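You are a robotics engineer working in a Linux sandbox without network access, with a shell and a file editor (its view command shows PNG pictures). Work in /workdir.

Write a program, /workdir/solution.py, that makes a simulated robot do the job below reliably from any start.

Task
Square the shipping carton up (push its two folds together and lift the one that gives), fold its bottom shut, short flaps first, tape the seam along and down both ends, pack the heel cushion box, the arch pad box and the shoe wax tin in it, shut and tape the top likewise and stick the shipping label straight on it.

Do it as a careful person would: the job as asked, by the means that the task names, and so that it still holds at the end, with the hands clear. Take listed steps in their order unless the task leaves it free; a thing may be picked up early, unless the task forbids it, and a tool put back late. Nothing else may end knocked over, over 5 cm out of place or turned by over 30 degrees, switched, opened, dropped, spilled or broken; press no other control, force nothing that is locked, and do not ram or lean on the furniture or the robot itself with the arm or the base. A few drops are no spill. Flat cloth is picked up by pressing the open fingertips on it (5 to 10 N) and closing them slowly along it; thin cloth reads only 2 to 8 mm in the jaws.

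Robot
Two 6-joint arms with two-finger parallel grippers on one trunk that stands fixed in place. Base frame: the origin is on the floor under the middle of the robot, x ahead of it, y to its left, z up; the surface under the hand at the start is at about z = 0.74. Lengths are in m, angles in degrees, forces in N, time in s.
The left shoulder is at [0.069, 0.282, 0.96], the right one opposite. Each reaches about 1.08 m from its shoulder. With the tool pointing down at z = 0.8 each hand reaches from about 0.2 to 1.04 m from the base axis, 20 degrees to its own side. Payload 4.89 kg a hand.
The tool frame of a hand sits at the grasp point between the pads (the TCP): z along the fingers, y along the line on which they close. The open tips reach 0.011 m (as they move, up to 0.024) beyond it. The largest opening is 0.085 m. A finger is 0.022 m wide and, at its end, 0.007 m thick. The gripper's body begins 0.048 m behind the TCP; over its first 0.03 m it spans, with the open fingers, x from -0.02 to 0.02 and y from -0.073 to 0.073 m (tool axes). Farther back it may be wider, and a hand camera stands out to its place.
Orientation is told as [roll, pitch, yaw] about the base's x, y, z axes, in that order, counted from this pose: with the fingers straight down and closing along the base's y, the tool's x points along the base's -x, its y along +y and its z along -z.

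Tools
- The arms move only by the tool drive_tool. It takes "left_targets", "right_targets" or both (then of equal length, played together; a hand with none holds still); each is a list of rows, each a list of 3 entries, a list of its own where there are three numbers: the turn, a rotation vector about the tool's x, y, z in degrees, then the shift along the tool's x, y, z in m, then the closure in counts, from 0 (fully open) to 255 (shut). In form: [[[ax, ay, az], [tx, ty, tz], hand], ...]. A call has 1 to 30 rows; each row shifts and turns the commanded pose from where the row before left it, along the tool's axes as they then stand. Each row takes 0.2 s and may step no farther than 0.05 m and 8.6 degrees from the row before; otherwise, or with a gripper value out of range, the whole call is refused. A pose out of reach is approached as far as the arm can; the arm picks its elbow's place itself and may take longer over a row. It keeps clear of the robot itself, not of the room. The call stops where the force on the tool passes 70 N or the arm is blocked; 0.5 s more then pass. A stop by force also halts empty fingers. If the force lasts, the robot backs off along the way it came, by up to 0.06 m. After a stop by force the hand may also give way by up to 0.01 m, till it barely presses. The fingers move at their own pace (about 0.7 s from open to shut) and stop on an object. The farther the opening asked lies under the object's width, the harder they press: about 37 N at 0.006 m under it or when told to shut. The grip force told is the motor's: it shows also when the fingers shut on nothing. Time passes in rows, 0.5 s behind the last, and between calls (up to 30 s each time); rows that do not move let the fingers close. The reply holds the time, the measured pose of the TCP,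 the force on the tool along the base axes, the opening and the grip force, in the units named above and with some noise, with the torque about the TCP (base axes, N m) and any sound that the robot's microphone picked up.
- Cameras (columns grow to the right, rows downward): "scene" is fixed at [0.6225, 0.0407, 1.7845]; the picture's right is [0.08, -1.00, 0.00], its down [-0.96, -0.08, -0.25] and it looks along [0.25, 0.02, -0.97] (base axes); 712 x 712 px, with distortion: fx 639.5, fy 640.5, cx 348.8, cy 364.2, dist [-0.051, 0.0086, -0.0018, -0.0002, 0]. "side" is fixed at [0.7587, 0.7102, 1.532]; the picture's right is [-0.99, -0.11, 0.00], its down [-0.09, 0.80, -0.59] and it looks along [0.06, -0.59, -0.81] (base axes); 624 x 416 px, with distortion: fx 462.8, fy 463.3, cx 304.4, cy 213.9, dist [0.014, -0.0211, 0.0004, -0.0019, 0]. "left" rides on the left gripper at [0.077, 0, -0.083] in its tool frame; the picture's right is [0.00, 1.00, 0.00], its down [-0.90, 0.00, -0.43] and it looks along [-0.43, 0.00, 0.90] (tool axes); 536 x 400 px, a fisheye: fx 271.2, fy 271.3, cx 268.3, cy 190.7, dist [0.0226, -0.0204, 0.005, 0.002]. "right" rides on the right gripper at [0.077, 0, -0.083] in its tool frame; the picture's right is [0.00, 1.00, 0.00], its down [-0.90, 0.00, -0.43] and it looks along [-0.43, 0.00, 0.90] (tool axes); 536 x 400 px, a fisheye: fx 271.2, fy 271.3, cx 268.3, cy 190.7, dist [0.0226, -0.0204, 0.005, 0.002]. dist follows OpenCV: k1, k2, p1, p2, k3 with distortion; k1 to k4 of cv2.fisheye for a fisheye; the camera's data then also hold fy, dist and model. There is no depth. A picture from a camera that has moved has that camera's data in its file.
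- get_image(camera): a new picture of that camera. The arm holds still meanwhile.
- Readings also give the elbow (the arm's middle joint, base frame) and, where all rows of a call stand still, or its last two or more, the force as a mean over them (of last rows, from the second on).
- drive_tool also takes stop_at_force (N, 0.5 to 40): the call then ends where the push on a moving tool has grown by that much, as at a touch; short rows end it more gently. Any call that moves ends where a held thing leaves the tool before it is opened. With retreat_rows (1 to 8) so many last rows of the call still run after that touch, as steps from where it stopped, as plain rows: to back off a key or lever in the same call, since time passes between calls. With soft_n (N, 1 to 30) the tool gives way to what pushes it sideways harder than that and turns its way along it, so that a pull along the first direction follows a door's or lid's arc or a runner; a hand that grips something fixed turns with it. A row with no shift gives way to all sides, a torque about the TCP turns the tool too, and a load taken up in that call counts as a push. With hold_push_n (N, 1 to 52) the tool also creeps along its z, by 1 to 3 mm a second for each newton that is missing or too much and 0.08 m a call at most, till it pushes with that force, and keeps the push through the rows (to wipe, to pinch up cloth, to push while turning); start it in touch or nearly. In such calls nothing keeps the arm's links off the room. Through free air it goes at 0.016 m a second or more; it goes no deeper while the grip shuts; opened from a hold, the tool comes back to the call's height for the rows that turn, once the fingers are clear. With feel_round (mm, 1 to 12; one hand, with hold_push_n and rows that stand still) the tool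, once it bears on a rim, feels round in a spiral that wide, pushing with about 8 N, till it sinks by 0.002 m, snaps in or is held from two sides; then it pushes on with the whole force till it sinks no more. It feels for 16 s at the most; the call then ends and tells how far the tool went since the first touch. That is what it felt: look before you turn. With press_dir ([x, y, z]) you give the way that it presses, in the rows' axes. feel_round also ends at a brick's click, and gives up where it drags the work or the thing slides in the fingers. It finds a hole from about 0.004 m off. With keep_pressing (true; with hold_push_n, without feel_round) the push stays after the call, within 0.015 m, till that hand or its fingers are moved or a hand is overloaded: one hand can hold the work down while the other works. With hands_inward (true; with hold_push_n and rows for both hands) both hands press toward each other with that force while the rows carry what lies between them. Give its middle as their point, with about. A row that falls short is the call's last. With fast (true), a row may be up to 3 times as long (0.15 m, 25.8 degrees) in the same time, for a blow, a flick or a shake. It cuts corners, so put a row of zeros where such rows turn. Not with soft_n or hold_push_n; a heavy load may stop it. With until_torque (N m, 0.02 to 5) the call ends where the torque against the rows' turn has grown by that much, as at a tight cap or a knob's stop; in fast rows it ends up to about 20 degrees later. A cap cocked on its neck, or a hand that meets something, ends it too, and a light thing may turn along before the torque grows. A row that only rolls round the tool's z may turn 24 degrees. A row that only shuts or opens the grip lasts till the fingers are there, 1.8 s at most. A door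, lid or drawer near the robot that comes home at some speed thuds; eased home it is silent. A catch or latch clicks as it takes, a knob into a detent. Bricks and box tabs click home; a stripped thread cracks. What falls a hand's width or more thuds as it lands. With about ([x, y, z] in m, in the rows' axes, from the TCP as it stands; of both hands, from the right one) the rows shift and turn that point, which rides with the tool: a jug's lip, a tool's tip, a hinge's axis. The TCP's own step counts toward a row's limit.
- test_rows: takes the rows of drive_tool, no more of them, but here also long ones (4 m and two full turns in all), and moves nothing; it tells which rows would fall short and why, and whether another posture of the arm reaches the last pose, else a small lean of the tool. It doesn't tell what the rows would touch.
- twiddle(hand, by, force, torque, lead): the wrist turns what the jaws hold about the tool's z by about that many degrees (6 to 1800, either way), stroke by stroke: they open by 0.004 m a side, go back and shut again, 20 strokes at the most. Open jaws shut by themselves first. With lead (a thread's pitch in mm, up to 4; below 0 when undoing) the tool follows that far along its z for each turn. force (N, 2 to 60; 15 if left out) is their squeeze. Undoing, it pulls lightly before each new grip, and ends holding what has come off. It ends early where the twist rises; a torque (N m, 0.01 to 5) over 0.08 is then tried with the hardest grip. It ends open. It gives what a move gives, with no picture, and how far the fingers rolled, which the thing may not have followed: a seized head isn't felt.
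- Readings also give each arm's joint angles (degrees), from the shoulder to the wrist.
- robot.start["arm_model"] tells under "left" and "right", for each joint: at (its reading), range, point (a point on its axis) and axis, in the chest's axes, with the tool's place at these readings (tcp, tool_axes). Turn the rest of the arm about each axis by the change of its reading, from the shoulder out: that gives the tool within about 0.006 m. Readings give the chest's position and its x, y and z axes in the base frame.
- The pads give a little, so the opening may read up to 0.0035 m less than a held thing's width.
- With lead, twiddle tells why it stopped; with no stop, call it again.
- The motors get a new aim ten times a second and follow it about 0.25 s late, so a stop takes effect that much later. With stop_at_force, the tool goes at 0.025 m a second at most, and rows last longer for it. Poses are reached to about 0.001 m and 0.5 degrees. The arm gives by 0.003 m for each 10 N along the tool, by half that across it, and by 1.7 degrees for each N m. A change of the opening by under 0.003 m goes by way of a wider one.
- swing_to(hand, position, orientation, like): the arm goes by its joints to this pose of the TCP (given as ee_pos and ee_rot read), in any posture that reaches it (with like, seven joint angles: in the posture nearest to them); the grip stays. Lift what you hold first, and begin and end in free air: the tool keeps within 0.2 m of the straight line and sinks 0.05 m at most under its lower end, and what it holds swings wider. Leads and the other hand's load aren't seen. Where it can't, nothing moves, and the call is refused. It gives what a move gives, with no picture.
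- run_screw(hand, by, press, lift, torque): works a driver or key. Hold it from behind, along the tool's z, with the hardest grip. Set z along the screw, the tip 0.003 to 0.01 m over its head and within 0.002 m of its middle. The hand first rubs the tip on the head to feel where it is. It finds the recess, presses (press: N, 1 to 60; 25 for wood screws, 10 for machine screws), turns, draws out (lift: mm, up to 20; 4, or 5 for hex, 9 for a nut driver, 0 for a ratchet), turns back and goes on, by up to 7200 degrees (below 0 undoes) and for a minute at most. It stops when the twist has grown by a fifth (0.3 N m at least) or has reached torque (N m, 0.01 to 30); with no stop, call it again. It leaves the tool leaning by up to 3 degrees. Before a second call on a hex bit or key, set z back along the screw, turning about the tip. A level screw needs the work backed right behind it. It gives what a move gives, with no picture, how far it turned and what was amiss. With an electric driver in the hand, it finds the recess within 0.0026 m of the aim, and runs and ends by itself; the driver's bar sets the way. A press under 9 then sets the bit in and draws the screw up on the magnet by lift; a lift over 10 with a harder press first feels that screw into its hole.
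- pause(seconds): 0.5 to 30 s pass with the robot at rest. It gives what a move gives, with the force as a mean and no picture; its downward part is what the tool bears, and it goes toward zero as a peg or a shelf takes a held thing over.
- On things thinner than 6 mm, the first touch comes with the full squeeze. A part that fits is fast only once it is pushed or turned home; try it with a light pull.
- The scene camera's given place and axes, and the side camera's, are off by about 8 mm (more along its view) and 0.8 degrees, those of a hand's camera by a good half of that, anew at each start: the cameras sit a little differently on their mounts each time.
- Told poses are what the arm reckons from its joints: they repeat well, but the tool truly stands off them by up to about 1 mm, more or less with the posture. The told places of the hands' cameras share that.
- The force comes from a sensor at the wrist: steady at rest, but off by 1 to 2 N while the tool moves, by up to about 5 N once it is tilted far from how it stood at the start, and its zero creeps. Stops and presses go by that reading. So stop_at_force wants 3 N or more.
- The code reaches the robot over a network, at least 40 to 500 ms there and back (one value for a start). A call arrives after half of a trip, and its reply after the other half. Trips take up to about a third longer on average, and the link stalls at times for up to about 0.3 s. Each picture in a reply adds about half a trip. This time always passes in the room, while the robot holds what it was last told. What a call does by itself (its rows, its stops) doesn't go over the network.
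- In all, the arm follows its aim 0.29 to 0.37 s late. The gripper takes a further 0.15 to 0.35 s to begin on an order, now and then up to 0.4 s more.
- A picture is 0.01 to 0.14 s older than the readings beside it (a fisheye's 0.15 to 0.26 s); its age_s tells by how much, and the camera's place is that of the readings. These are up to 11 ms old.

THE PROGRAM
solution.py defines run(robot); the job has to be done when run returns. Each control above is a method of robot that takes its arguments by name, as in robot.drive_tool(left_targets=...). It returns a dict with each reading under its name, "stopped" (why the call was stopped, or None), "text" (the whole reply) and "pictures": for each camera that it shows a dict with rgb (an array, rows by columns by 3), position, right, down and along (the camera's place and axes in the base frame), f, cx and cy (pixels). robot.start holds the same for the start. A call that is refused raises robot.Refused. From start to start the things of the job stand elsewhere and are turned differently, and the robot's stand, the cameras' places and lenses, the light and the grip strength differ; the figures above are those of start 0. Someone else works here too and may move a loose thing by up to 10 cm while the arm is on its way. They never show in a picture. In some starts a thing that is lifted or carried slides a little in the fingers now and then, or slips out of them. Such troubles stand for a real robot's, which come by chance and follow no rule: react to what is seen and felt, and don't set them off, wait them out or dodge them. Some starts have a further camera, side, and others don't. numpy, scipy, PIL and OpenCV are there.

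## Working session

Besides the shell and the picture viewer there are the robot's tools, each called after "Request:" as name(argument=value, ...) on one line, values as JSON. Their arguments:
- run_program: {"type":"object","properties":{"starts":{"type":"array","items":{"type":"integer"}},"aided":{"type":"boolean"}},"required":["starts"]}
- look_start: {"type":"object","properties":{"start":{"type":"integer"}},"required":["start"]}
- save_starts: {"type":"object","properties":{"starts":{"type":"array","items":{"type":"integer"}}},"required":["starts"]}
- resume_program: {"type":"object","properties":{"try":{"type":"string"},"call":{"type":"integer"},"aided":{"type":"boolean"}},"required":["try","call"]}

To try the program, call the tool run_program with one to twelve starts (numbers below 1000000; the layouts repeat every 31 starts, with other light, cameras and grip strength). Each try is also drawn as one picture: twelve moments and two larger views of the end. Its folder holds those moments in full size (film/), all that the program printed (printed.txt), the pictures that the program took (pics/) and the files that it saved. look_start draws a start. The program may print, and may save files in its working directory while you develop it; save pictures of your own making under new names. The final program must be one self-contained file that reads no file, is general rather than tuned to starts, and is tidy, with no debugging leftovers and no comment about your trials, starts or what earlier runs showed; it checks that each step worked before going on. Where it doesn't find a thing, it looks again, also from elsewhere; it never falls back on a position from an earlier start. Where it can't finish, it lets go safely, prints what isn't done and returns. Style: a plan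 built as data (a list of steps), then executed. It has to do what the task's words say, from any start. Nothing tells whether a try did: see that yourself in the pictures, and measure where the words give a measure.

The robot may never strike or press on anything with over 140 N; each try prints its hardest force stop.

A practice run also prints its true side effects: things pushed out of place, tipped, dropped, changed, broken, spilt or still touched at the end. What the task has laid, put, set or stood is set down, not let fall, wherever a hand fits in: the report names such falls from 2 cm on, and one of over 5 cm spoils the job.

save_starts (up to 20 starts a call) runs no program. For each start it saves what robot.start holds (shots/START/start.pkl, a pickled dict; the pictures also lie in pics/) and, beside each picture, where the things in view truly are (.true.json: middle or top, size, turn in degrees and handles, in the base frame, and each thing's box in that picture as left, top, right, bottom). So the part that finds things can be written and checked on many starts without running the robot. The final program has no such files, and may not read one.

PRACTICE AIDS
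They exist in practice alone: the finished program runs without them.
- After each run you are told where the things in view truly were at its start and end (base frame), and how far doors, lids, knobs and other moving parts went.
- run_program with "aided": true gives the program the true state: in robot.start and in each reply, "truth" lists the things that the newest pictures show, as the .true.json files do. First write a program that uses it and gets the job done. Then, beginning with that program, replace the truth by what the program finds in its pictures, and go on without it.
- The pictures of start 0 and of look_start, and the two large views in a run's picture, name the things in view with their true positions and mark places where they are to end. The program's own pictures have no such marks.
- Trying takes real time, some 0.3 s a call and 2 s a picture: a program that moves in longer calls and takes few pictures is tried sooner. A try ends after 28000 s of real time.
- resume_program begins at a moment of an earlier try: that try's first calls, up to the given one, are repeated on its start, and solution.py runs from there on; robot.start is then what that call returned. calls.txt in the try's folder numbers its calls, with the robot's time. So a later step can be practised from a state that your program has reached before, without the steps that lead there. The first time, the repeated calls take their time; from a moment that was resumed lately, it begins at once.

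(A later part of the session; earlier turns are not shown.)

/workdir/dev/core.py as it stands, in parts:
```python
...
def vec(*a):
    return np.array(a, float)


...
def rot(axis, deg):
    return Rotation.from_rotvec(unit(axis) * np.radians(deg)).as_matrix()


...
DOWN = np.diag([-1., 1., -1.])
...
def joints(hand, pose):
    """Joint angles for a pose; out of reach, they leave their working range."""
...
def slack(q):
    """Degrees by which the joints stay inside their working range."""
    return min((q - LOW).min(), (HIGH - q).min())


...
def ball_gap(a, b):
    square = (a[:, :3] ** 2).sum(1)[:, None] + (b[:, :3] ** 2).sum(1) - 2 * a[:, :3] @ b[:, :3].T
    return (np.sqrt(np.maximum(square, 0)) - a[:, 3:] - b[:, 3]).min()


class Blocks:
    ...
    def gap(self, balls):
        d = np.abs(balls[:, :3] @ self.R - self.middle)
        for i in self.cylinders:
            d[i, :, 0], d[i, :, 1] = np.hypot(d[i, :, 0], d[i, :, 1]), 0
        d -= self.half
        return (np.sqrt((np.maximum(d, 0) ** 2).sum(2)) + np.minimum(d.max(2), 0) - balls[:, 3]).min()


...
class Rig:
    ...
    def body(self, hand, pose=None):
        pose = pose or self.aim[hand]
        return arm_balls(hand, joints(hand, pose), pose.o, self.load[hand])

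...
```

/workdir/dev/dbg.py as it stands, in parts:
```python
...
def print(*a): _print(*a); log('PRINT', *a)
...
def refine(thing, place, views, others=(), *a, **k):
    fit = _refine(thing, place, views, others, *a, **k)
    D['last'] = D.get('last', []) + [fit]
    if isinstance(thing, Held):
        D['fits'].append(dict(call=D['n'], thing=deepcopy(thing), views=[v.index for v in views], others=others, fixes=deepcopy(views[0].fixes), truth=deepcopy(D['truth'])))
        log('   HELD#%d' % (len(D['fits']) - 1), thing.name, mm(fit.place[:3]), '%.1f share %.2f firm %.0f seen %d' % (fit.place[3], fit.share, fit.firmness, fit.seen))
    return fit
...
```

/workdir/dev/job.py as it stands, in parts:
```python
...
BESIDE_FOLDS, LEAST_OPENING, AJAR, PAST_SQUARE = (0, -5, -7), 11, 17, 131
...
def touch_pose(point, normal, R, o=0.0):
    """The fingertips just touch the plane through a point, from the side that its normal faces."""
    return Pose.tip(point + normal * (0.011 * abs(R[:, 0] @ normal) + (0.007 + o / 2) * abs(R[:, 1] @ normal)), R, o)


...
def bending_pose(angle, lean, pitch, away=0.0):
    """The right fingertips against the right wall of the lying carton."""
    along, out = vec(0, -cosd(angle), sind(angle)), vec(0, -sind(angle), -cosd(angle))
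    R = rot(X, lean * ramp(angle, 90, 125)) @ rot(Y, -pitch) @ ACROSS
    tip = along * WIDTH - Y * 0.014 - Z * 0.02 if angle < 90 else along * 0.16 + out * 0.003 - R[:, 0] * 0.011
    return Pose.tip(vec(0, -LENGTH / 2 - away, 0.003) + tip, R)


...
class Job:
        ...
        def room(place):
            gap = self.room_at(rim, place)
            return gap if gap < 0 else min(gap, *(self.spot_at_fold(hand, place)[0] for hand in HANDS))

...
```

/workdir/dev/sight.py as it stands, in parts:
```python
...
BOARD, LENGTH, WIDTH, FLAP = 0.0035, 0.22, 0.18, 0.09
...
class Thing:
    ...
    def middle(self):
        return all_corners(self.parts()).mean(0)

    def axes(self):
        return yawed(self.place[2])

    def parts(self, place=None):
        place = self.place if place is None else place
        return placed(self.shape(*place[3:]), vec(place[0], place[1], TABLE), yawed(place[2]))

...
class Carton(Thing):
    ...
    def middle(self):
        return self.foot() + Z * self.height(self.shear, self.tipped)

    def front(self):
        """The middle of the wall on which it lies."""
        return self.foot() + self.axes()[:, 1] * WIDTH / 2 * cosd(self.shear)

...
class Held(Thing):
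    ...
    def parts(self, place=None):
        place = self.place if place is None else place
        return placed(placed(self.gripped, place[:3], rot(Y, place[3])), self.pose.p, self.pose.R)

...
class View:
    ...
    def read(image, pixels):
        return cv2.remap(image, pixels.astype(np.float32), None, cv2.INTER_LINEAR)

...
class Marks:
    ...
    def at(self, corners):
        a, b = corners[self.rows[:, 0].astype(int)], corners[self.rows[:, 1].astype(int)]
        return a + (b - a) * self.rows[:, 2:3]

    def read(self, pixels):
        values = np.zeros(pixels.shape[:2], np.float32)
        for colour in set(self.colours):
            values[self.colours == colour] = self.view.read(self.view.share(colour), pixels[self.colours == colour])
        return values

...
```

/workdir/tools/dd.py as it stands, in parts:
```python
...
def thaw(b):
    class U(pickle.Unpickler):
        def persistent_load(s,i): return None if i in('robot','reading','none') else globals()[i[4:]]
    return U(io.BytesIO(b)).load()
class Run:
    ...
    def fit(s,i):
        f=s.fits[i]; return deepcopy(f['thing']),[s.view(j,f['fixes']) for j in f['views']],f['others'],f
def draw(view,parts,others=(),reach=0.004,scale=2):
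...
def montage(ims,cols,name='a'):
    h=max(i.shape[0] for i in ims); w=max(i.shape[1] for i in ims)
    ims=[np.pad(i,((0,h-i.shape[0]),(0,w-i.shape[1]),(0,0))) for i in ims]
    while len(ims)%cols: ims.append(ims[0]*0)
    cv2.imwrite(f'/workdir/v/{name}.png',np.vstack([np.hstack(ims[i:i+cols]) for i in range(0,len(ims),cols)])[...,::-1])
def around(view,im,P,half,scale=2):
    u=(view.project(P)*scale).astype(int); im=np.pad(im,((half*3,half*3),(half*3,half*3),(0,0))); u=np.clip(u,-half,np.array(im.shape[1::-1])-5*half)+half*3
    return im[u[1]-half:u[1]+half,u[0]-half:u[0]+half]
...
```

View /workdir/v/a.png

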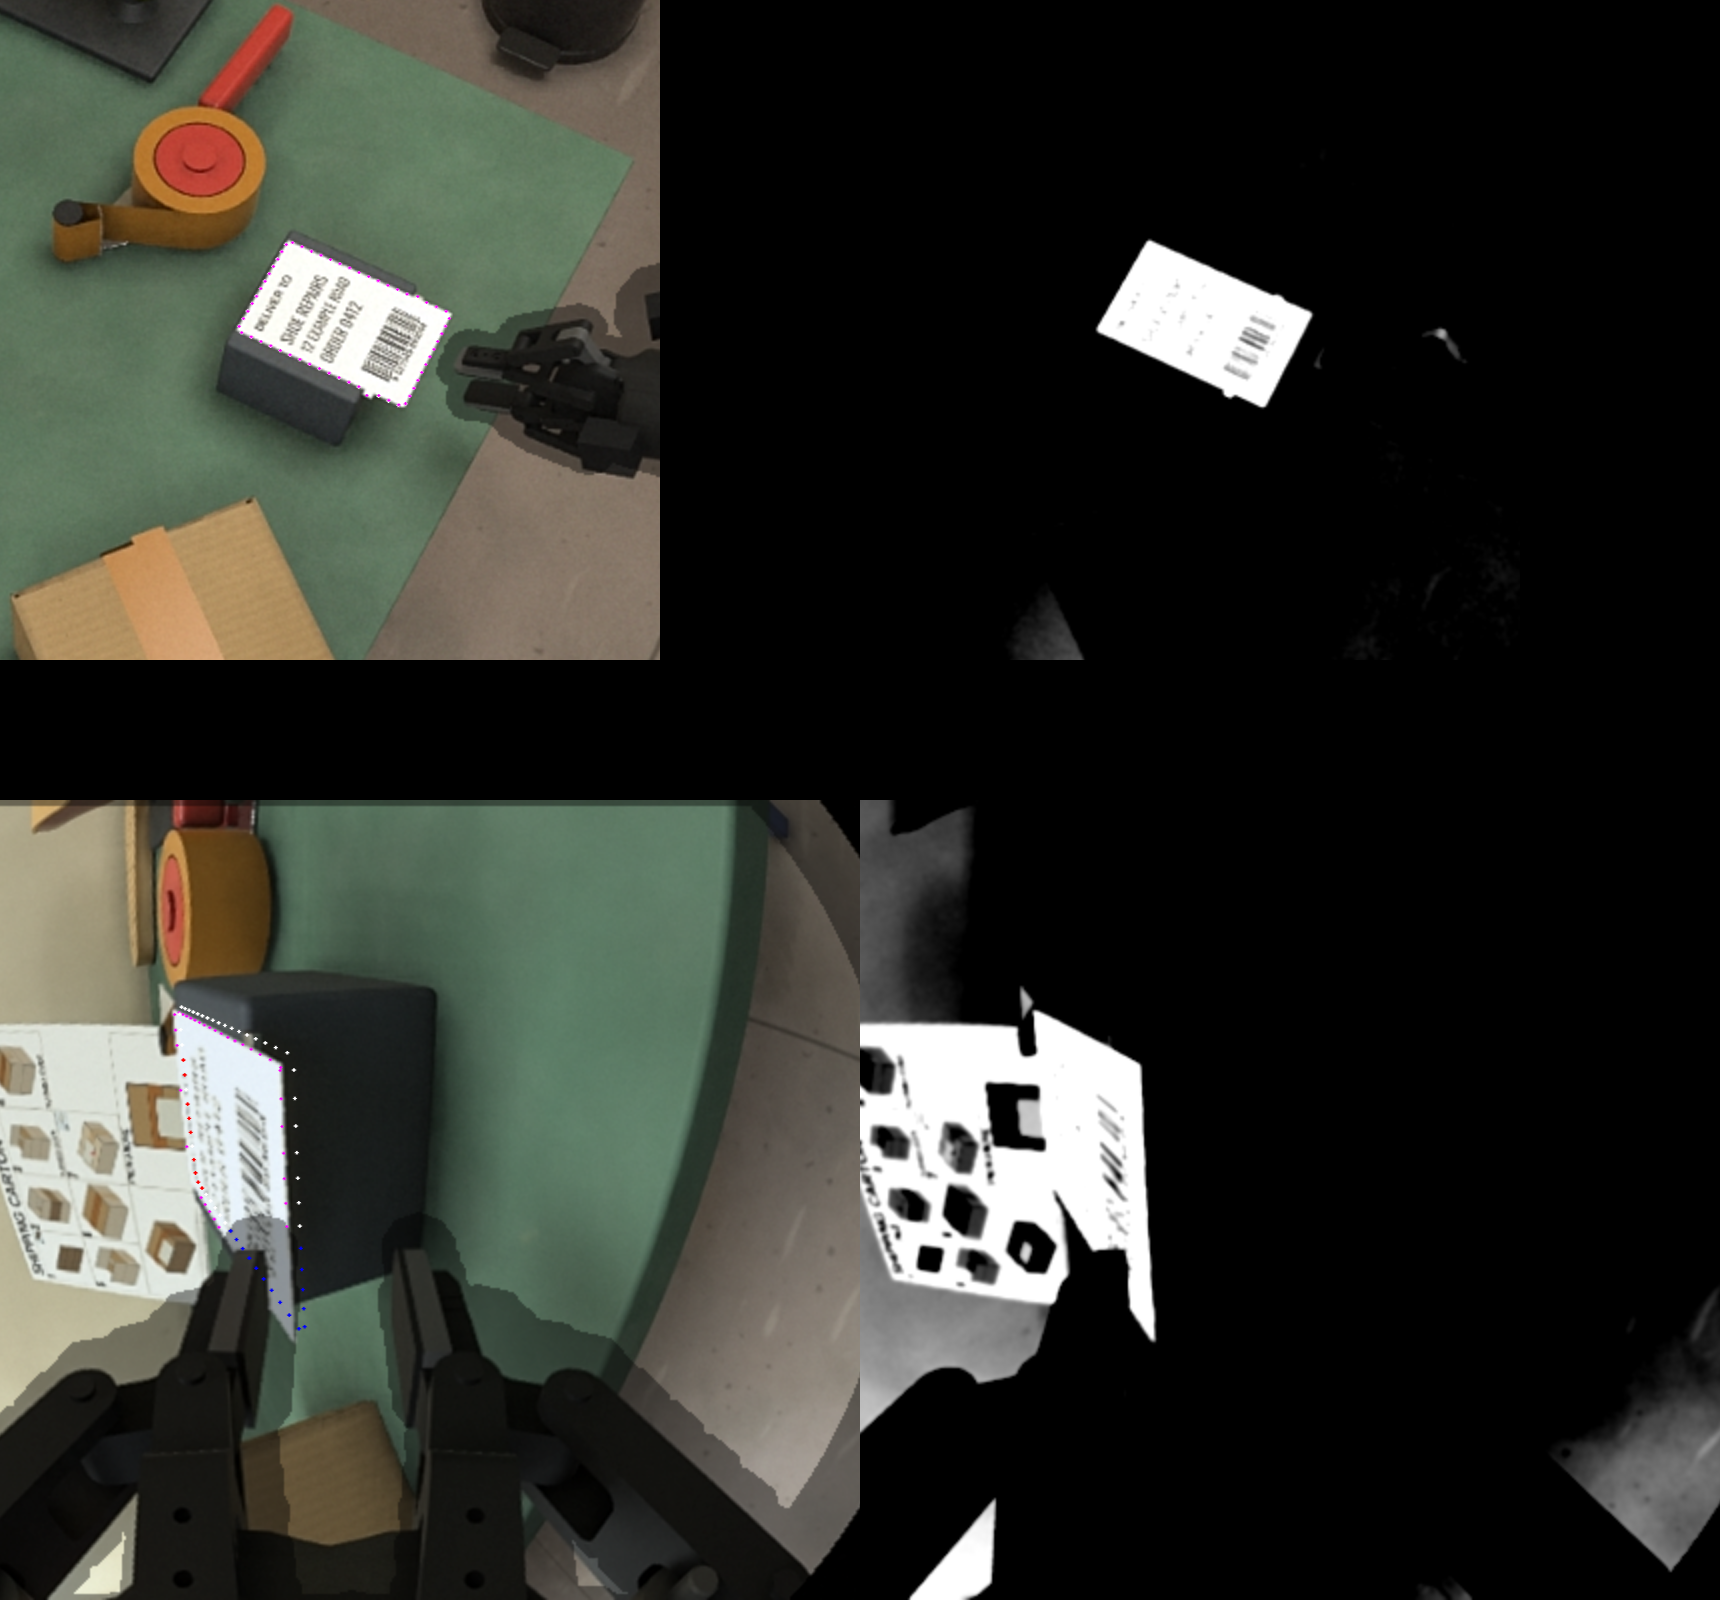

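```bash
cd /workdir && cat > /tmp/a2.py <<'EOF'
exec(open('/workdir/tools/dd.py').read())
np.set_printoptions(precision=1)
for name in sorted(os.listdir('runs')):
    if name[:3] not in('043','046','048'): continue
    try: R=Run(name)
    except Exception as e: print(name,e); continue
    first=[f for f in R.fits if f['thing'].name=='label feeder' and f.get('ok')][0]['result']
    for i,f in enumerate(R.fits):
        if f['thing'].name=='label feeder' and f['args'][1].get('rigid'):
            th,views,others,f=R.fit(i)
            a=refine(th,th.place,views,others,True)
            th.spread=(0.05,0.05,30,0.004)
            b=refine(th,th.place,views,others,False)
            c=refine(th,th.place,views[1:],others,False)
            S=vec(1000,1000,1,1000)
            print(name,'rigid %.2f'%a.share,(a.place-first)*S,'free %.2f'%b.share,(b.place-first)*S,'hand %.2f'%c.share,(c.place-first)*S, 'n',a.seen,c.seen)
            break
EOF
python3 /tmp/a2.py
```

```text
043_start100 rigid 0.90 [ 0.5  0.2 -0.2  0. ] free 0.98 [-0.2 -0.4 -0.2  2.6] hand 1.00 [-0.7 -0.8 -0.4  2.9] n 102 43
043_start102 rigid 0.94 [-0.4  0.6 -0.4  0. ] free 0.94 [-1.3 -0.  -0.4  2.2] hand 0.91 [-0.9  0.  -0.4  2. ] n 103 43
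043_start105 rigid 0.94 [ 0.2  0.6 -0.3  0. ] free 0.95 [-0.4 -0.1 -0.2  2.2] hand 0.93 [ 0.9  0.1 -0.3  1.8] n 103 43
043_start110 rigid 0.87 [-0.4  0.9 -0.3  0. ] free 0.98 [-0.7  0.5 -0.1  2.2] hand 0.95 [ 2.1  0.2 -0.3  2.1] n 101 43
043_start123 rigid 0.91 [-0.6  0.5 -0.4  0. ] free 0.92 [-0.6  0.2 -0.3  1.2] hand 0.84 [ 1.  -0.6 -0.7  1.8] n 101 44
043_start94 rigid 0.87 [-1.1  0.8 -0.3  0. ] free 0.95 [-1.3  0.4 -0.2  1.3] hand 0.91 [ 2.8  0.2 -0.3  1.1] n 100 43
043_start97 rigid 0.96 [ 0.   1.3 -0.4  0. ] free 0.95 [-0.5  0.5 -0.3  2. ] hand 0.93 [ 1.7  0.9 -0.3  1.4] n 104 42
046_start101 rigid 0.87 [-1.4  0.3 -0.3  0. ] free 0.90 [-1.2 -0.1 -0.   1.5] hand 0.79 [ 1.   0.  -0.3  1.9] n 104 43
046_start103 rigid 0.91 [ 0.3  0.4 -0.5  0. ] free 0.94 [-0.6 -0.4 -0.4  2.3] hand 0.90 [ 3.2  0.2 -0.3  1. ] n 103 42
046_start107 rigid 0.53 [ 0.5  2.3 -0.3  0. ] free 0.91 [-0.2  1.3 -0.6  4.1] hand 0.81 [ 0.6  2.3 -0.6  3.4] n 101 42
046_start108 rigid 0.92 [ 0.5  0.6 -0.2  0. ] free 0.93 [-0.   0.  -0.3  1.2] hand 0.88 [-0.3 -0.1 -0.4  1.3] n 101 42
046_start112 rigid 0.99 [-0.6  1.6  0.3  0. ] free 0.99 [-0.6  1.5  0.2  0.1] hand 1.00 [-0.3  0.6 -0.2  0.5] n 102 44
046_start113 rigid 0.92 [-1.6  0.6 -0.4  0. ] free 0.93 [-1.9  0.3 -0.3  1.2] hand 0.84 [ 1.1  0.1 -0.4  0.8] n 103 44
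046_start114 rigid 0.84 [-1.1  1.1 -0.7  0. ] free 0.94 [-1.8  0.6 -0.2  2.3] hand 0.84 [ 0.5 -0.1 -0.4  2.2] n 105 44
046_start116 rigid 0.97 [-0.4  1.5 -0.2  0. ] free 0.97 [-0.9  0.9 -0.3  1.3] hand 0.98 [-0.   1.2 -0.3  1. ] n 99 43
046_start119 rigid 0.97 [ 0.8  0.7 -0.1  0. ] free 0.98 [-0.4  0.2 -0.2  2.6] hand 1.00 [ 0.2  0.1 -0.4  2.3] n 101 43
046_start96 rigid 0.87 [ 0.1  1.  -0.2  0. ] free 0.96 [-0.   0.7  0.   1.5] hand 0.91 [ 3.3  0.  -0.3  1.8] n 102 44
046_start98 rigid 0.94 [-0.1  1.4 -0.1  0. ] free 0.94 [-0.3  1.1  0.   0.9] hand 0.90 [ 1.9  0.9 -0.2  0.8] n 105 42
048_start124 rigid 0.98 [-0.6  1.2 -0.3  0. ] free 0.98 [-1.5  0.8 -0.2  1.8] hand 1.00 [ 0.   0.6 -0.3  1.4] n 99 42
048_start126 rigid 0.91 [-0.1  0.5 -0.5  0. ] free 0.90 [-0.8 -0.3 -0.3  2.3] hand 0.84 [ 0.7 -0.6 -0.6  2.2] n 107 43
048_start130 rigid 0.81 [-0.5  1.  -0.3  0. ] free 0.94 [-0.8  0.6 -0.2  1.5] hand 0.88 [ 4.3  0.3 -0.3  1.3] n 107 43
048_start135 rigid 0.47 [-0.1  3.3 -0.4  0. ] free 0.92 [-0.5  1.7 -0.2  3.3] hand 0.81 [ 3.4  2.3 -0.4  2.5] n 101 43
048_start137 rigid 0.83 [-0.8  2.8 -0.6  0. ] free 0.92 [-0.4  1.9 -0.4  2.4] hand 0.86 [ 1.8  2.3 -0.6  2.4] n 102 43
048_start140 rigid 0.80 [ 0.1 -0.4  0.1  0. ] free 0.86 [ 0.3 -0.8  0.7  1.8] hand 0.81 [ 0.6 -2.5 -0.1  2.8] n 104 43
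048_start142 rigid 0.55 [-0.8  3.9 -0.2  0. ] free 0.91 [-0.8  2.3 -0.1  3. ] hand 0.79 [-0.6  2.  -0.3  3.1] n 102 43
048_start146 rigid 0.78 [-0.4  1.9 -0.3  0. ] free 0.98 [-1.8  1.2 -0.2  3. ] hand 1.00 [-0.7  1.1 -0.3  2.6] n 101 43
048_start149 rigid 0.91 [-0.2  0.8 -0.5  0. ] free 0.92 [-0.9  0.3 -0.3  2.2] hand 0.84 [-0.   0.2 -0.6  2.1] n 100 43
048_start152 rigid 0.94 [-1.2  0.4 -0.2  0. ] free 0.94 [-1.4  0.3 -0.1  0.9] hand 0.89 [ 0.8 -0.5 -0.3  0.9] n 102 45
048_start153 rigid 0.99 [-0.7  0.8 -0.6  0. ] free 0.98 [-2.1  1.1 -0.2  2.2] hand 1.00 [-0.8  0.3 -0.4  1.8] n 102 46
```

```bash
cd /workdir && head -60 runs/048_start148/log.txt | cut -c1-200; cat > /tmp/a3.py <<'EOF'
exec(open('/workdir/tools/dd.py').read())
np.set_printoptions(precision=3)
R=Run('048_start148')
call=[c for c,(n,b) in R.d['states'].items() if n==3][0]
job=thaw(R.d['states'][call][1]); rig=job.rig; carton=job.carton
print(carton.place)
Rr = rot(Y, -55) @ DOWN
def pin(back, up):
    return at(carton.front(), carton.axes(), {'left': touch_pose(vec(-0.124 - back, -0.026, BOARD + up), Z, Rr)})
def bend(angle, slant, away=0.0, up=0.0):
    return at(carton.front() + Z * up, carton.axes(), {'right': bending_pose(angle, *slant, away)})
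for slant in product((0, 15, 30), (15, 25, 35)):
    print(slant)
    for a in (60,90,110,PAST_SQUARE):
        st={**pin(0,0.02),**bend(a,slant)}
        B={h:rig.body(h,p) for h,p in st.items()}
        print('   ',a,{h:round(slack(joints(h,p)),1) for h,p in st.items()},'arms %.3f'%ball_gap(*B.values()),{h:min((round(b.gap(B[h]),3),n) for n,b in rig.room.items() if n!='carton') for h in B}, joints('right',st['right']).round())
EOF
python3 /tmp/a3.py | sed 's/np.float64//g'
```

```text
== step 0 find the things on the bench after call 0 rss 98
  1   2.7 survey:1130/tr[8] |l 642 323 1134 F0.0 0.8 -0.9 o85.1 |r 641 -263 1134 F0.9 -0.5 0.3 o85.1
  6   9.1 survey:1136/tr[10] |l 779 306 1048 F-0.1 0.0 0.3 o85.1 |r 679 116 1048 F1.0 -1.5 0.5 o85.1
 10  13.9 survey:1136/tr[8] |l 680 216 1048 F0.3 0.0 0.0 o85.1 |r 779 26 1048 F-0.8 0.4 0.7 o85.1
   loc#0 tape gun 945.1 -80.3 89.3 | sh 0.94 fm 65 n 363 fits 3 cpu 4.5
   loc#1 label fee 714.4 -129.0 34.5 75.0 | sh 0.98 fm 109 n 314 fits 3 cpu 1.6
   loc#2 heel cush 818.8 620.2 -50.2 9.0 0.0 | sh 0.69 fm 47 n 249 fits 3 cpu 2.2
   loc#3 arch pad  756.8 567.8 -49.8 9.0 0.0 | sh 0.93 fm 55 n 220 fits 3 cpu 2.1
   loc#4 shoe wax  695.8 516.1 0.0 9.0 0.0 | sh 0.89 fm 57 n 223 fits 3 cpu 0.7
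   loc#5 order boa 759.5 569.9 -49.8 | sh 0.88 fm 44 n 299 fits 3 cpu 0.8
== step 1 make room at the folds of the carton after call 13 rss 206
 14  37.4 make_room:1325/tr/ap[24] |l 847 318 860 F0.5 0.0 -0.6 o52.5 |r 777 26 860 F0.4 0.1 0.5 o52.5
   loc#6 carton 812.3 171.6 -13.8 2.5 0.0 0.0 0.0 | sh 0.93 fm 106 n 326 fits 1 cpu 0.3
 19  42.8 make_room:1327[2] |l 848 318 785 F-0.3 -0.5 0.3 o52.5 |r 777 26 785 F0.5 0.2 0.6 o52.5
 20  46.9 make_room:1328[16] |l 782 359 770 F2.6 -5.1 9.3 o52.5 |r 783 60 772 F2.8 -3.9 14.3 o53.2
 21  48.2 make_room:1329[3] |l 781 363 778 F1.3 0.1 -3.4 o51.1 |r 781 61 778 F0.7 -0.7 -0.9 o51.4 STOP in row 3 (right hand): the held thing left the tool;
 22  49.5 make_room:1329[2] |l 778 361 862 F0.3 -0.2 -0.6 o51.1 |r 778 62 862 F0.6 -0.3 -0.2 o51.4
 23  55.1 make_room:1331/tr/fi[19] |l 639 291 1017 F0.1 -0.2 -0.7 o85.1 |r 686 81 1018 F0.7 -0.6 0.2 o85.1
   SYNC left -3.0 -0.0 1.0 -0.1 -0.4 0.1
   SYNC right -2.7 0.0 2.2 0.2 -0.2 -0.1
   loc#7 carton 793.5 208.2 3.5 2.5 0.0 0.0 0.0 | sh 0.99 fm 212 n 557 fits 1 cpu 0.3
== step 2 push the folds together and lift one after call 27 rss 245
 28  64.1 open_up:1357/tr/ap[19] |l 781 424 872 F0.1 -0.8 -0.5 o52.5 |r 806 -6 874 F0.4 0.0 0.6 o52.5
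   loc#8 carton 794.0 207.9 3.6 2.5 0.0 0.0 0.0 | sh 0.90 fm 103 n 325 fits 1 cpu 0.2
      choose [10, 0.025] 0.017
 33  72.3 open_up:1361[3] |l 781 423 761 F0.3 -0.9 -0.8 o52.5 |r 808 -6 765 F0.8 0.0 1.1 o52.5
 34  74.7 open_up:1365[7] |l 781 418 762 F-0.1 9.0 -1.5 o52.5 |r 807 0 794 F0.1 -10.0 0.6 o52.5
 35  76.9 gives:1351[6] |l 782 418 762 F-1.7 31.9 -0.6 o52.5 |r 809 2 789 F1.6 -32.4 4.7 o52.5
 36  79.4 gives:1352[8] |l 782 410 761 F-0.3 16.1 -1.0 o52.5 |r 805 21 861 F0.5 -14.4 7.1 o52.5
 37  81.9 open_up:1369[8] |l 783 392 762 F0.0 3.1 -1.4 o52.5 |r 800 78 919 F0.9 -5.5 2.0 o52.5
 38  85.7 open_up:1370[0] |l 783 392 762 F-0.1 3.8 -1.2 o52.5 |r 801 79 919 F1.0 -5.1 1.7 o52.5
 39  88.2 open_up:1371[8] |l 782 398 791 F-0.2 -1.1 -1.0 o52.5 |r 806 -20 850 F0.0 -0.5 0.6 o52.5
 40  93.7 open_up:1374/tr/fi[19] |l 657 266 1038 F0.2 -0.3 0.1 o85.1 |r 704 56 1038 F-0.3 -0.6 -0.2 o85.1
   loc#9 carton 794.8 189.5 3.5 18.4 0.0 0.0 0.0 | sh 0.99 fm 143 n 481 fits 8 cpu 2.0
== step 3 set the carton square after call 44 rss 245
FAILURE there is no room for the arms [('set_square', 1391), ('choose', 2022), ('choose', 367), ('require', 2019), ('require', 26)]
PRINT Trouble while trying to set the carton square: there is no room for the arms.
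 46 103.0 recover:1833/tr/fi[6] |l 740 338 1040 F0.0 -0.8 0.1 o85.1 |r 781 30 1040 F-0.6 0.4 0.2 o85.1
   loc#10 carton 794.7 189.6 3.6 18.7 0.0 0.0 0.0 | sh 0.99 fm 187 n 558 fits 8 cpu 2.0
== step 3 set the carton square after call 50 rss 245
FAILURE there is no room for the arms [('set_square', 1391), ('choose', 2022), ('choose', 367), ('require', 2019), ('require', 26)]
PRINT Trouble while trying to set the carton square: there is no room for the arms.
 52 113.0 recover:1833/tr/fi[11] |l 636 175 1041 F-0.4 0.0 -1.0 o85.1 |r 781 31 1040 F-0.5 0.5 0.5 o85.1
   loc#11 carton 794.7 189.4 3.5 18.6 0.0 0.0 0.0 | sh 0.99 fm 182 n 512 fits 8 cpu 2.1
== step 3 set the carton square after call 56 rss 245
FAILURE there is no room for the arms [('set_square', 1391), ('choose', 2022), ('choose', 367), ('require', 2019), ('require', 26)]
PRINT Trouble while trying to set the carton square: there is no room for the arms.
 58 124.3 recover:1833/tr/fi[15] |l 822 346 1040 F-0.5 -0.8 0.7 o85.1 |r 704 59 1040 F-0.5 -1.2 0.6 o85.1
   loc#12 carton 794.9 189.1 3.6 18.4 0.0 0.0 0.0 | sh 0.99 fm 188 n 541 fits 8 cpu 2.1
== step 3 set the carton square after call 62 rss 245
FAILURE there is no room for the arms [('set_square', 1391), ('choose', 2022), ('choose', 367), ('require', 2019), ('require', 26)]
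PRINT Trouble while trying to set the carton square: there is no room for the arms.
 64 134.1 recover:1833/tr/fi[10] |l 658 268 1041 F0.8 -1.0 -0.6 o85.1 |r 704 59 1040 F-0.2 -1.0 0.6 o85.1
   loc#13 carton 794.9 189.6 3.5 18.5 0.0 0.0 0.0 | sh 0.99 fm 139 n 478 fits 8 cpu 1.6
== step 3 set the carton square after call 68 rss 245
FAILURE there is no room for the arms [('set_square', 1391), ('choose', 2022), ('choose', 367), ('require', 2019), ('require', 26)]
PRINT Trouble while trying to set the carton square: there is no room for the arms.
 70 142.5 recover:1833/tr/fi[6] |l 741 338 1040 F-0.1 -0.8 0.3 o85.1 |r 781 30 1040 F-0.9 -0.1 0.4 o85.1
   loc#14 carton 794.8 189.6 3.6 18.6 0.0 0.0 0.0 | sh 0.99 fm 189 n 559 fits 8 cpu 1.5
== step 3 set the carton square after call 74 rss 245
[ 0.795  0.19   3.49  18.43   0.     0.     0.   ]
(0, 15)
    60 {'left': (29.3), 'right': (39.3)} arms 0.195 {'left': ((0.025), 'bench'), 'right': ((0.124), 'label feeder')} [ 26.  53.  52. 119.  96. 112.]
    90 {'left': (29.3), 'right': (17.2)} arms 0.173 {'left': ((0.025), 'bench'), 'right': ((0.162), 'bench')} [ 31.  63.  30. 106.  97. 117.]
    110 {'left': (29.3), 'right': (-13.0)} arms 0.149 {'left': ((0.025), 'bench'), 'right': ((0.153), 'bench')} [ 35.  78.   0.  91.  98. 120.]
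    131 {'left': (29.3), 'right': (-13.0)} arms 0.108 {'left': ((0.025), 'bench'), 'right': ((0.12), 'bench')} [ 37.  80.   0.  93.  98. 123.]
(0, 25)
    60 {'left': (29.3), 'right': (50.2)} arms 0.181 {'left': ((0.025), 'bench'), 'right': ((0.124), 'label feeder')} [ 27.  50.  63. 136. 100. 112.]
    90 {'left': (29.3), 'right': (32.7)} arms 0.157 {'left': ((0.025), 'bench'), 'right': ((0.161), 'bench')} [ 33.  57.  46. 125. 102. 117.]
    110 {'left': (29.3), 'right': (18.6)} arms 0.135 {'left': ((0.025), 'bench'), 'right': ((0.153), 'bench')} [ 36.  65.  32. 118. 103. 120.]
    131 {'left': (29.3), 'right': (-7.0)} arms 0.116 {'left': ((0.025), 'bench'), 'right': ((0.124), 'bench')} [ 39.  79.   6. 106. 104. 123.]
(0, 35)
    60 {'left': (29.3), 'right': (56.1)} arms 0.168 {'left': ((0.025), 'bench'), 'right': ((0.122), 'label feeder')} [ 28.  49.  71. 152. 104. 111.]
    90 {'left': (29.3), 'right': (42.7)} arms 0.137 {'left': ((0.025), 'bench'), 'right': ((0.16), 'bench')} [ 34.  55.  56. 141. 107. 116.]
    110 {'left': (29.3), 'right': (31.1)} arms 0.104 {'left': ((0.025), 'bench'), 'right': ((0.152), 'bench')} [ 38.  61.  44. 135. 109. 119.]
    131 {'left': (29.3), 'right': (17.0)} arms 0.067 {'left': ((0.025), 'bench'), 'right': ((0.123), 'bench')} [ 40.  70.  30. 129. 110. 122.]
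(15, 15)
    60 {'left': (29.3), 'right': (39.3)} arms 0.195 {'left': ((0.025), 'bench'), 'right': ((0.124), 'label feeder')} [ 26.  53.  52. 119.  96. 112.]
    90 {'left': (29.3), 'right': (17.2)} arms 0.173 {'left': ((0.025), 'bench'), 'right': ((0.162), 'bench')} [ 31.  63.  30. 106.  97. 117.]
    110 {'left': (29.3), 'right': (12.7)} arms 0.153 {'left': ((0.025), 'bench'), 'right': ((0.151), 'bench')} [ 32.  66.  26. 109.  90. 120.]
    131 {'left': (29.3), 'right': (6.3)} arms 0.129 {'left': ((0.025), 'bench'), 'right': ((0.12), 'bench')} [ 34.  72.  19. 112.  85. 123.]
(15, 25)
    60 {'left': (29.3), 'right': (50.2)} arms 0.181 {'left': ((0.025), 'bench'), 'right': ((0.124), 'label feeder')} [ 27.  50.  63. 136. 100. 112.]
    90 {'left': (29.3), 'right': (32.7)} arms 0.157 {'left': ((0.025), 'bench'), 'right': ((0.161), 'bench')} [ 33.  57.  46. 125. 102. 117.]
    110 {'left': (29.3), 'right': (28.5)} arms 0.136 {'left': ((0.025), 'bench'), 'right': ((0.15), 'bench')} [ 34.  61.  41. 128.  96. 121.]
    131 {'left': (29.3), 'right': (23.1)} arms 0.111 {'left': ((0.025), 'bench'), 'right': ((0.119), 'bench')} [ 35.  66.  36. 131.  91. 125.]
(15, 35)
    60 {'left': (29.3), 'right': (56.1)} arms 0.168 {'left': ((0.025), 'bench'), 'right': ((0.122), 'label feeder')} [ 28.  49.  71. 152. 104. 111.]
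    90 {'left': (29.3), 'right': (42.7)} arms 0.137 {'left': ((0.025), 'bench'), 'right': ((0.16), 'bench')} [ 34.  55.  56. 141. 107. 116.]
    110 {'left': (29.3), 'right': (37.9)} arms 0.114 {'left': ((0.025), 'bench'), 'right': ((0.149), 'bench')} [ 36.  59.  51. 144. 102. 121.]
    131 {'left': (29.3), 'right': (31.9)} arms 0.075 {'left': ((0.025), 'bench'), 'right': ((0.118), 'bench')} [ 37.  64.  45. 146.  98. 126.]
(30, 15)
    60 {'left': (29.3), 'right': (39.3)} arms 0.195 {'left': ((0.025), 'bench'), 'right': ((0.124), 'label feeder')} [ 26.  53.  52. 119.  96. 112.]
    90 {'left': (29.3), 'right': (17.2)} arms 0.173 {'left': ((0.025), 'bench'), 'right': ((0.162), 'bench')} [ 31.  63.  30. 106.  97. 117.]
    110 {'left': (29.3), 'right': (24.5)} arms 0.154 {'left': ((0.025), 'bench'), 'right': ((0.148), 'bench')} [ 30.  62.  38. 120.  82. 121.]
    131 {'left': (29.3), 'right': (26.5)} arms 0.121 {'left': ((0.025), 'bench'), 'right': ((0.115), 'bench')} [ 30.  65.  39. 133.  72. 125.]
(30, 25)
    60 {'left': (29.3), 'right': (50.2)} arms 0.181 {'left': ((0.025), 'bench'), 'right': ((0.124), 'label feeder')} [ 27.  50.  63. 136. 100. 112.]
    90 {'left': (29.3), 'right': (32.7)} arms 0.157 {'left': ((0.025), 'bench'), 'right': ((0.161), 'bench')} [ 33.  57.  46. 125. 102. 117.]
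    110 {'left': (29.3), 'right': (36.1)} arms 0.136 {'left': ((0.025), 'bench'), 'right': ((0.147), 'bench')} [ 32.  58.  49. 137.  88. 123.]
    131 {'left': (29.3), 'right': (35.7)} arms 0.104 {'left': ((0.025), 'bench'), 'right': ((0.115), 'bench')} [ 32.  63.  49. 148.  79. 129.]
(30, 35)
    60 {'left': (29.3), 'right': (56.1)} arms 0.168 {'left': ((0.025), 'bench'), 'right': ((0.122), 'label feeder')} [ 28.  49.  71. 152. 104. 111.]
    90 {'left': (29.3), 'right': (42.7)} arms 0.137 {'left': ((0.025), 'bench'), 'right': ((0.16), 'bench')} [ 34.  55.  56. 141. 107. 116.]
    110 {'left': (29.3), 'right': (43.5)} arms 0.120 {'left': ((0.025), 'bench'), 'right': ((0.146), 'bench')} [ 34.  57.  57. 152.  95. 124.]
    131 {'left': (29.3), 'right': (39.2)} arms 0.087 {'left': ((0.025), 'bench'), 'right': ((0.114), 'bench')} [ 34.  63.  54. 161.  87. 132.]
```

```bash
cd /workdir && cat > /tmp/a3.py <<'EOF'
exec(open('/workdir/tools/dd.py').read())
np.set_printoptions(precision=3)
R=Run('048_start148')
call=[c for c,(n,b) in R.d['states'].items() if n==3][0]
job=thaw(R.d['states'][call][1]); rig=job.rig; carton=job.carton
print(carton.place, job.bench.feeder.place)
def bend(angle, slant, away=0.0, up=0.0):
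    return at(carton.front() + Z * up, carton.axes(), {'right': bending_pose(angle, *slant, away)})
for slant in product((0,), (0,15, 25, 35)):
  for away in (0.008,0.003,0):
        st=bend(carton.shear,slant,away)
        B={h:rig.body(h,p) for h,p in st.items()}
        b=B['right']; g=[rig.room['label feeder'].gap(b[i:i+1]) for i in range(len(b))]; i=np.argmin(g)
        print('   ',slant,away,{h:min((round(b.gap(B[h]),3),n) for n,b in rig.room.items() if n!='carton') for h in B}, b[i], st['right'].p)
th,views,others,f=R.fit(9)
montage([around(v,draw(v,job.bench.feeder.parts()+th.parts(),scale=2),job.bench.feeder.middle()+Y*0.08,400) for v in views],3)
EOF
python3 /tmp/a3.py | sed 's/np.float64//g'; cat tools/dry2.py tools/dryall.sh
```

```text
[ 0.795  0.19   3.49  18.43   0.     0.     0.   ] [ 0.714 -0.129 34.537  0.075]
    (0, 0) 0.008 {'right': ((0.032), 'label feeder')} [ 0.777 -0.036  0.838  0.007] [ 0.808 -0.027  0.804]
    (0, 0) 0.003 {'right': ((0.034), 'label feeder')} [ 0.777 -0.031  0.838  0.007] [ 0.808 -0.022  0.804]
    (0, 0) 0 {'right': ((0.036), 'label feeder')} [ 0.776 -0.028  0.838  0.007] [ 0.808 -0.019  0.804]
    (0, 15) 0.008 {'right': ((0.016), 'label feeder')} [ 0.755 -0.038  0.833  0.007] [ 0.802 -0.028  0.803]
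    (0, 15) 0.003 {'right': ((0.018), 'label feeder')} [ 0.755 -0.033  0.833  0.007] [ 0.802 -0.023  0.803]
    (0, 15) 0 {'right': ((0.019), 'label feeder')} [ 0.755 -0.03   0.833  0.007] [ 0.801 -0.02   0.803]
    (0, 25) 0.008 {'right': ((0.004), 'label feeder')} [ 0.747 -0.038  0.823  0.007] [ 0.798 -0.028  0.801]
    (0, 25) 0.003 {'right': ((0.005), 'label feeder')} [ 0.747 -0.033  0.823  0.007] [ 0.798 -0.023  0.801]
    (0, 25) 0 {'right': ((0.007), 'label feeder')} [ 0.746 -0.03   0.823  0.007] [ 0.798 -0.02   0.801]
    (0, 35) 0.008 {'right': ((-0.007), 'label feeder')} [ 0.74  -0.039  0.812  0.007] [ 0.794 -0.028  0.799]
    (0, 35) 0.003 {'right': ((-0.002), 'label feeder')} [ 0.74  -0.034  0.812  0.007] [ 0.794 -0.023  0.799]
    (0, 35) 0 {'right': ((0.001), 'label feeder')} [ 0.74  -0.031  0.812  0.007] [ 0.794 -0.02   0.799]
# dry2.py starts... : kinematic dry run of the whole plan with stubbed vision
import sys,os,time,pickle,builtins
src=''.join(open('/workdir/dev/%s.py'%n).read() for n in('core','sight','scene','job'))
exec(compile(src,'solution.py','exec'))
TR=pickle.load(open('/workdir/tools/truth2.pkl','rb')); np.set_printoptions(precision=3,suppress=True,linewidth=200)
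VERB=os.environ.get('V'); LIM=float(os.environ.get('LIM',0.003))
class Fake:
    def __init__(s,st):
        s.t=0; s.n=0; s.pics=0; s.P={h:Pose(st[h+'_ee_pos'],Rotation.from_euler('xyz',st[h+'_ee_rot'],degrees=True).as_matrix()@DOWN,st[h+'_opening']) for h in HANDS}; s.job=None; s.tq=0; s.start=s.rd(); s.notes={}; s.width=None
    def rd(s):
        d={'t':s.t,'stopped':None,'text':'heard: rip'}; s.tq+=0.6
        for h in HANDS:
            d[h+'_ee_pos']=s.P[h].p.tolist(); d[h+'_ee_rot']=Rotation.from_matrix(s.P[h].R@DOWN).as_euler('xyz',degrees=True).tolist(); d[h+'_opening']=s.P[h].o; d[h+'_contact_force']=[0,0,0]; d[h+'_grip_force']=35; d[h+'_ft_torque']=[-s.tq*.64,-s.tq*.77,0]
            if s.job and s.width and s.width[0]==h and s.P[h].o<s.width[1]: d[h+'_opening']=s.width[1]
        return d
    def pause(s,seconds): s.t+=seconds+0.3; return s.rd()
    def drive_tool(s,left_targets=None,right_targets=None,**kw):
        T={h:t for h,t in zip(HANDS,(left_targets,right_targets)) if t}; s.n+=1; n=len(next(iter(T.values()))); worst={}; rig=s.job.rig
        f=sys._getframe().f_back; trav=False
        while f.f_code.co_name in('play','move','travel','grip','roll','lay','approach'): trav|=f.f_code.co_name=='travel'; f=f.f_back
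        for i in range(n):
            for h,t in T.items():
                a,d,g=t[i]; P=s.P[h]
                assert np.linalg.norm(d)<=0.05 and np.linalg.norm(a)<=8.6,(a,d)
                q0=joints(h,P); s.P[h]=P=Pose(P.p+P.R@d,P.R@Rotation.from_rotvec(np.radians(a)).as_matrix(),OPEN*(1-g/255)); q=joints(h,P)
                if slack(q)<-2: worst[h+' limit']=np.round(q)
                if np.abs(q-q0).max()>30: worst[h+' jump']=np.round(q-q0)
            if i%2 and i<n-1: continue
            B={h:rig.body(h,s.P[h].opened(max(s.P[h].o,s.width[1] if s.width and s.width[0]==h and rig.load[h] is not None else 0))) for h in HANDS}
            G={'arms':ball_gap(*B.values())}; G.update({h[0]+'-'+k:b.gap(B[h]) for h in T for k,b in rig.room.items()})
            for k,v in G.items():
                if k[2:]=='carton' and not trav and f.f_code.co_name not in('pack','set_down'): continue
                if k[2:]=='bench' and f.f_code.co_name in('open_up','gives','make_room','set_square','take','set_down','put_back'): continue
                if f.f_code.co_name in('take','set_down','put_back') and (k[2:] in('order board',) or f.f_code.co_name=='take' and k[2:]==f.f_locals['thing'].name and (n==1 or k[2]=='s')): continue
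                if f.f_code.co_name=='set_down' and k[2:]=='carton': v=rig.room['carton'].gap(B[k[0]=='l' and 'left' or 'right'][lambda_(B[k[0]=='l' and 'left' or 'right'])]) if 0 else rig.room['carton'].gap((lambda b:b[b[:,2]>TABLE+0.035])(B['left' if k[0]=='l' else 'right']))
                if f.f_code.co_name=='label' and k=='r-label feeder': continue
                if v<LIM: worst[k]=round(float(min(v,worst.get(k,1))),4)
        s.t+=0.2*n+0.8
        if worst: print('   !!',s.title,'|',f.f_code.co_name,f.f_lineno,'travel' if trav else '',worst)
        r=s.rd()
        if f.f_code.co_name=='tape' and f.f_locals.get('steepness',0)>=55: r['text']='heard: snap'
        if f.f_code.co_name=='set_down' and 'stop_at_force' in kw: r['stopped']='touch'
        return r
def true_places(b,T):
    t=T['shipping carton inside']; y=t['yaw']+90; c=np.array(t['top'])+yawed(y)@vec(0.045,-0.09,0); b.carton.place[:3]=c[0],c[1],y
    ok=True
    for th,n in [(b.gun,'red tape gun'),(b.feeder,'shipping label'),(b.board,'arch pad box')]+[(g,g.name) for g in b.goods.values()]:
        t=T.get(n)
        if not t and n=='shipping label' and 'label feeder' in T: t=dict(T['label feeder']); t['centre']=np.array(t['centre'])-yawed(t['yaw']+90)@X*0.014
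        if not t: print('missing',n); ok=False; continue
        c=np.array(t['centre']); y=t['yaw']
        if th is b.gun: c=c-yawed(y)@vec(-0.1425,0.0515,0)
        if th is b.feeder: y+=90
        th.place[:3]=c[0],c[1],y; b.things.append(th)
    b.things.append(b.carton); b.back=back_of_bench(max(1.02,b.gun.place[0]+0.07),b.carton.place[1]+0.27); b.map_room(); b.surveyed=True; return ok
def shoot(self,*c): self.rig.pause(); self.rig.robot.t+=0.5*len(c); self.rig.robot.pics+=len(c); return []
Bench.shoot=shoot; Bench.locate=lambda *a,**k:True
Job.see_hold=lambda self,h: self.bench.shoot(h)
refine=lambda *a,**k: Fit(0,0,0,0)
Rig.bear_down=Bench.calibrate=lambda *a: None
_take=Job.take
def take(self,hand,thing,grasp,width,*a): self.rig.robot.width=(hand,width); _take(self,hand,thing,grasp,width,*a)
Job.take=take
_sd=Job.set_down
def sd(self,*a): _sd(self,*a); self.rig.robot.width=None
Job.set_down=sd
_choose=Rig.choose
def choose(self,options,stations,ignore=(),enough=0.02):
    o=_choose(self,options,stations,ignore,enough); l=self.leeway(stations(o),ignore)
    if (VERB or l<min(enough-0.004,0.008)) and not isinstance(o,Pose) and not(isinstance(o,tuple) and isinstance(o[1],Pose)): print('      choose',self.robot.title,o,'%.3f'%l)
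    return o
Rig.choose=choose
if __name__=='__main__':
  for s in map(int,sys.argv[1:]):
    st=pickle.load(open(f'/workdir/shots/{s}/start.pkl','rb')); F=Fake(st); F.job=job=Job(F); t0=time.process_time(); print('== start',s); F.title='survey'
    job.rig.travel({h: camera_pose(vec(0.55, 0.03 + 0.3 * SIDE[h], 1.2), vec(0.82, 0.03 + 0.28 * SIDE[h], TABLE)) for h in HANDS})
    if not true_places(job.bench,TR[s]): continue
    print('   flat',job.carton.place[:3],'->',job.sliding_way()[-1:],'work',job.work_place())
    for step in PLAN[1:]:
        F.title=step.title; t1=F.t; c1=time.process_time()
        try: step.action(job,*step.arguments)
        except Failure as e:
            import traceback; print('   FAIL',step.title,e,[(f.name,f.lineno) for f in traceback.extract_tb(e.__traceback__)][1:]); break
        if VERB: print('   %-40s sim %.0f cpu %.1f'%(step.title,F.t-t1,time.process_time()-c1))
    print('   calls',F.n,'pics',F.pics,'sim',round(F.t),'cpu',round(time.process_time()-t0,1))
#!/bin/bash
cd /workdir; export OMP_NUM_THREADS=1 OPENBLAS_NUM_THREADS=1
python3 tools/dry2.py $(seq 0 15) > /tmp/d1.txt 2>&1 & python3 tools/dry2.py $(seq 16 30) > /tmp/d2.txt 2>&1; wait
cat /tmp/d1.txt /tmp/d2.txt | awk '/== start/{h=$3;next} /^   flat/{f=$0;next} /^   calls/{next} {if(h!=""){print "== " h f; h=""} print}' | cut -c1-190
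```

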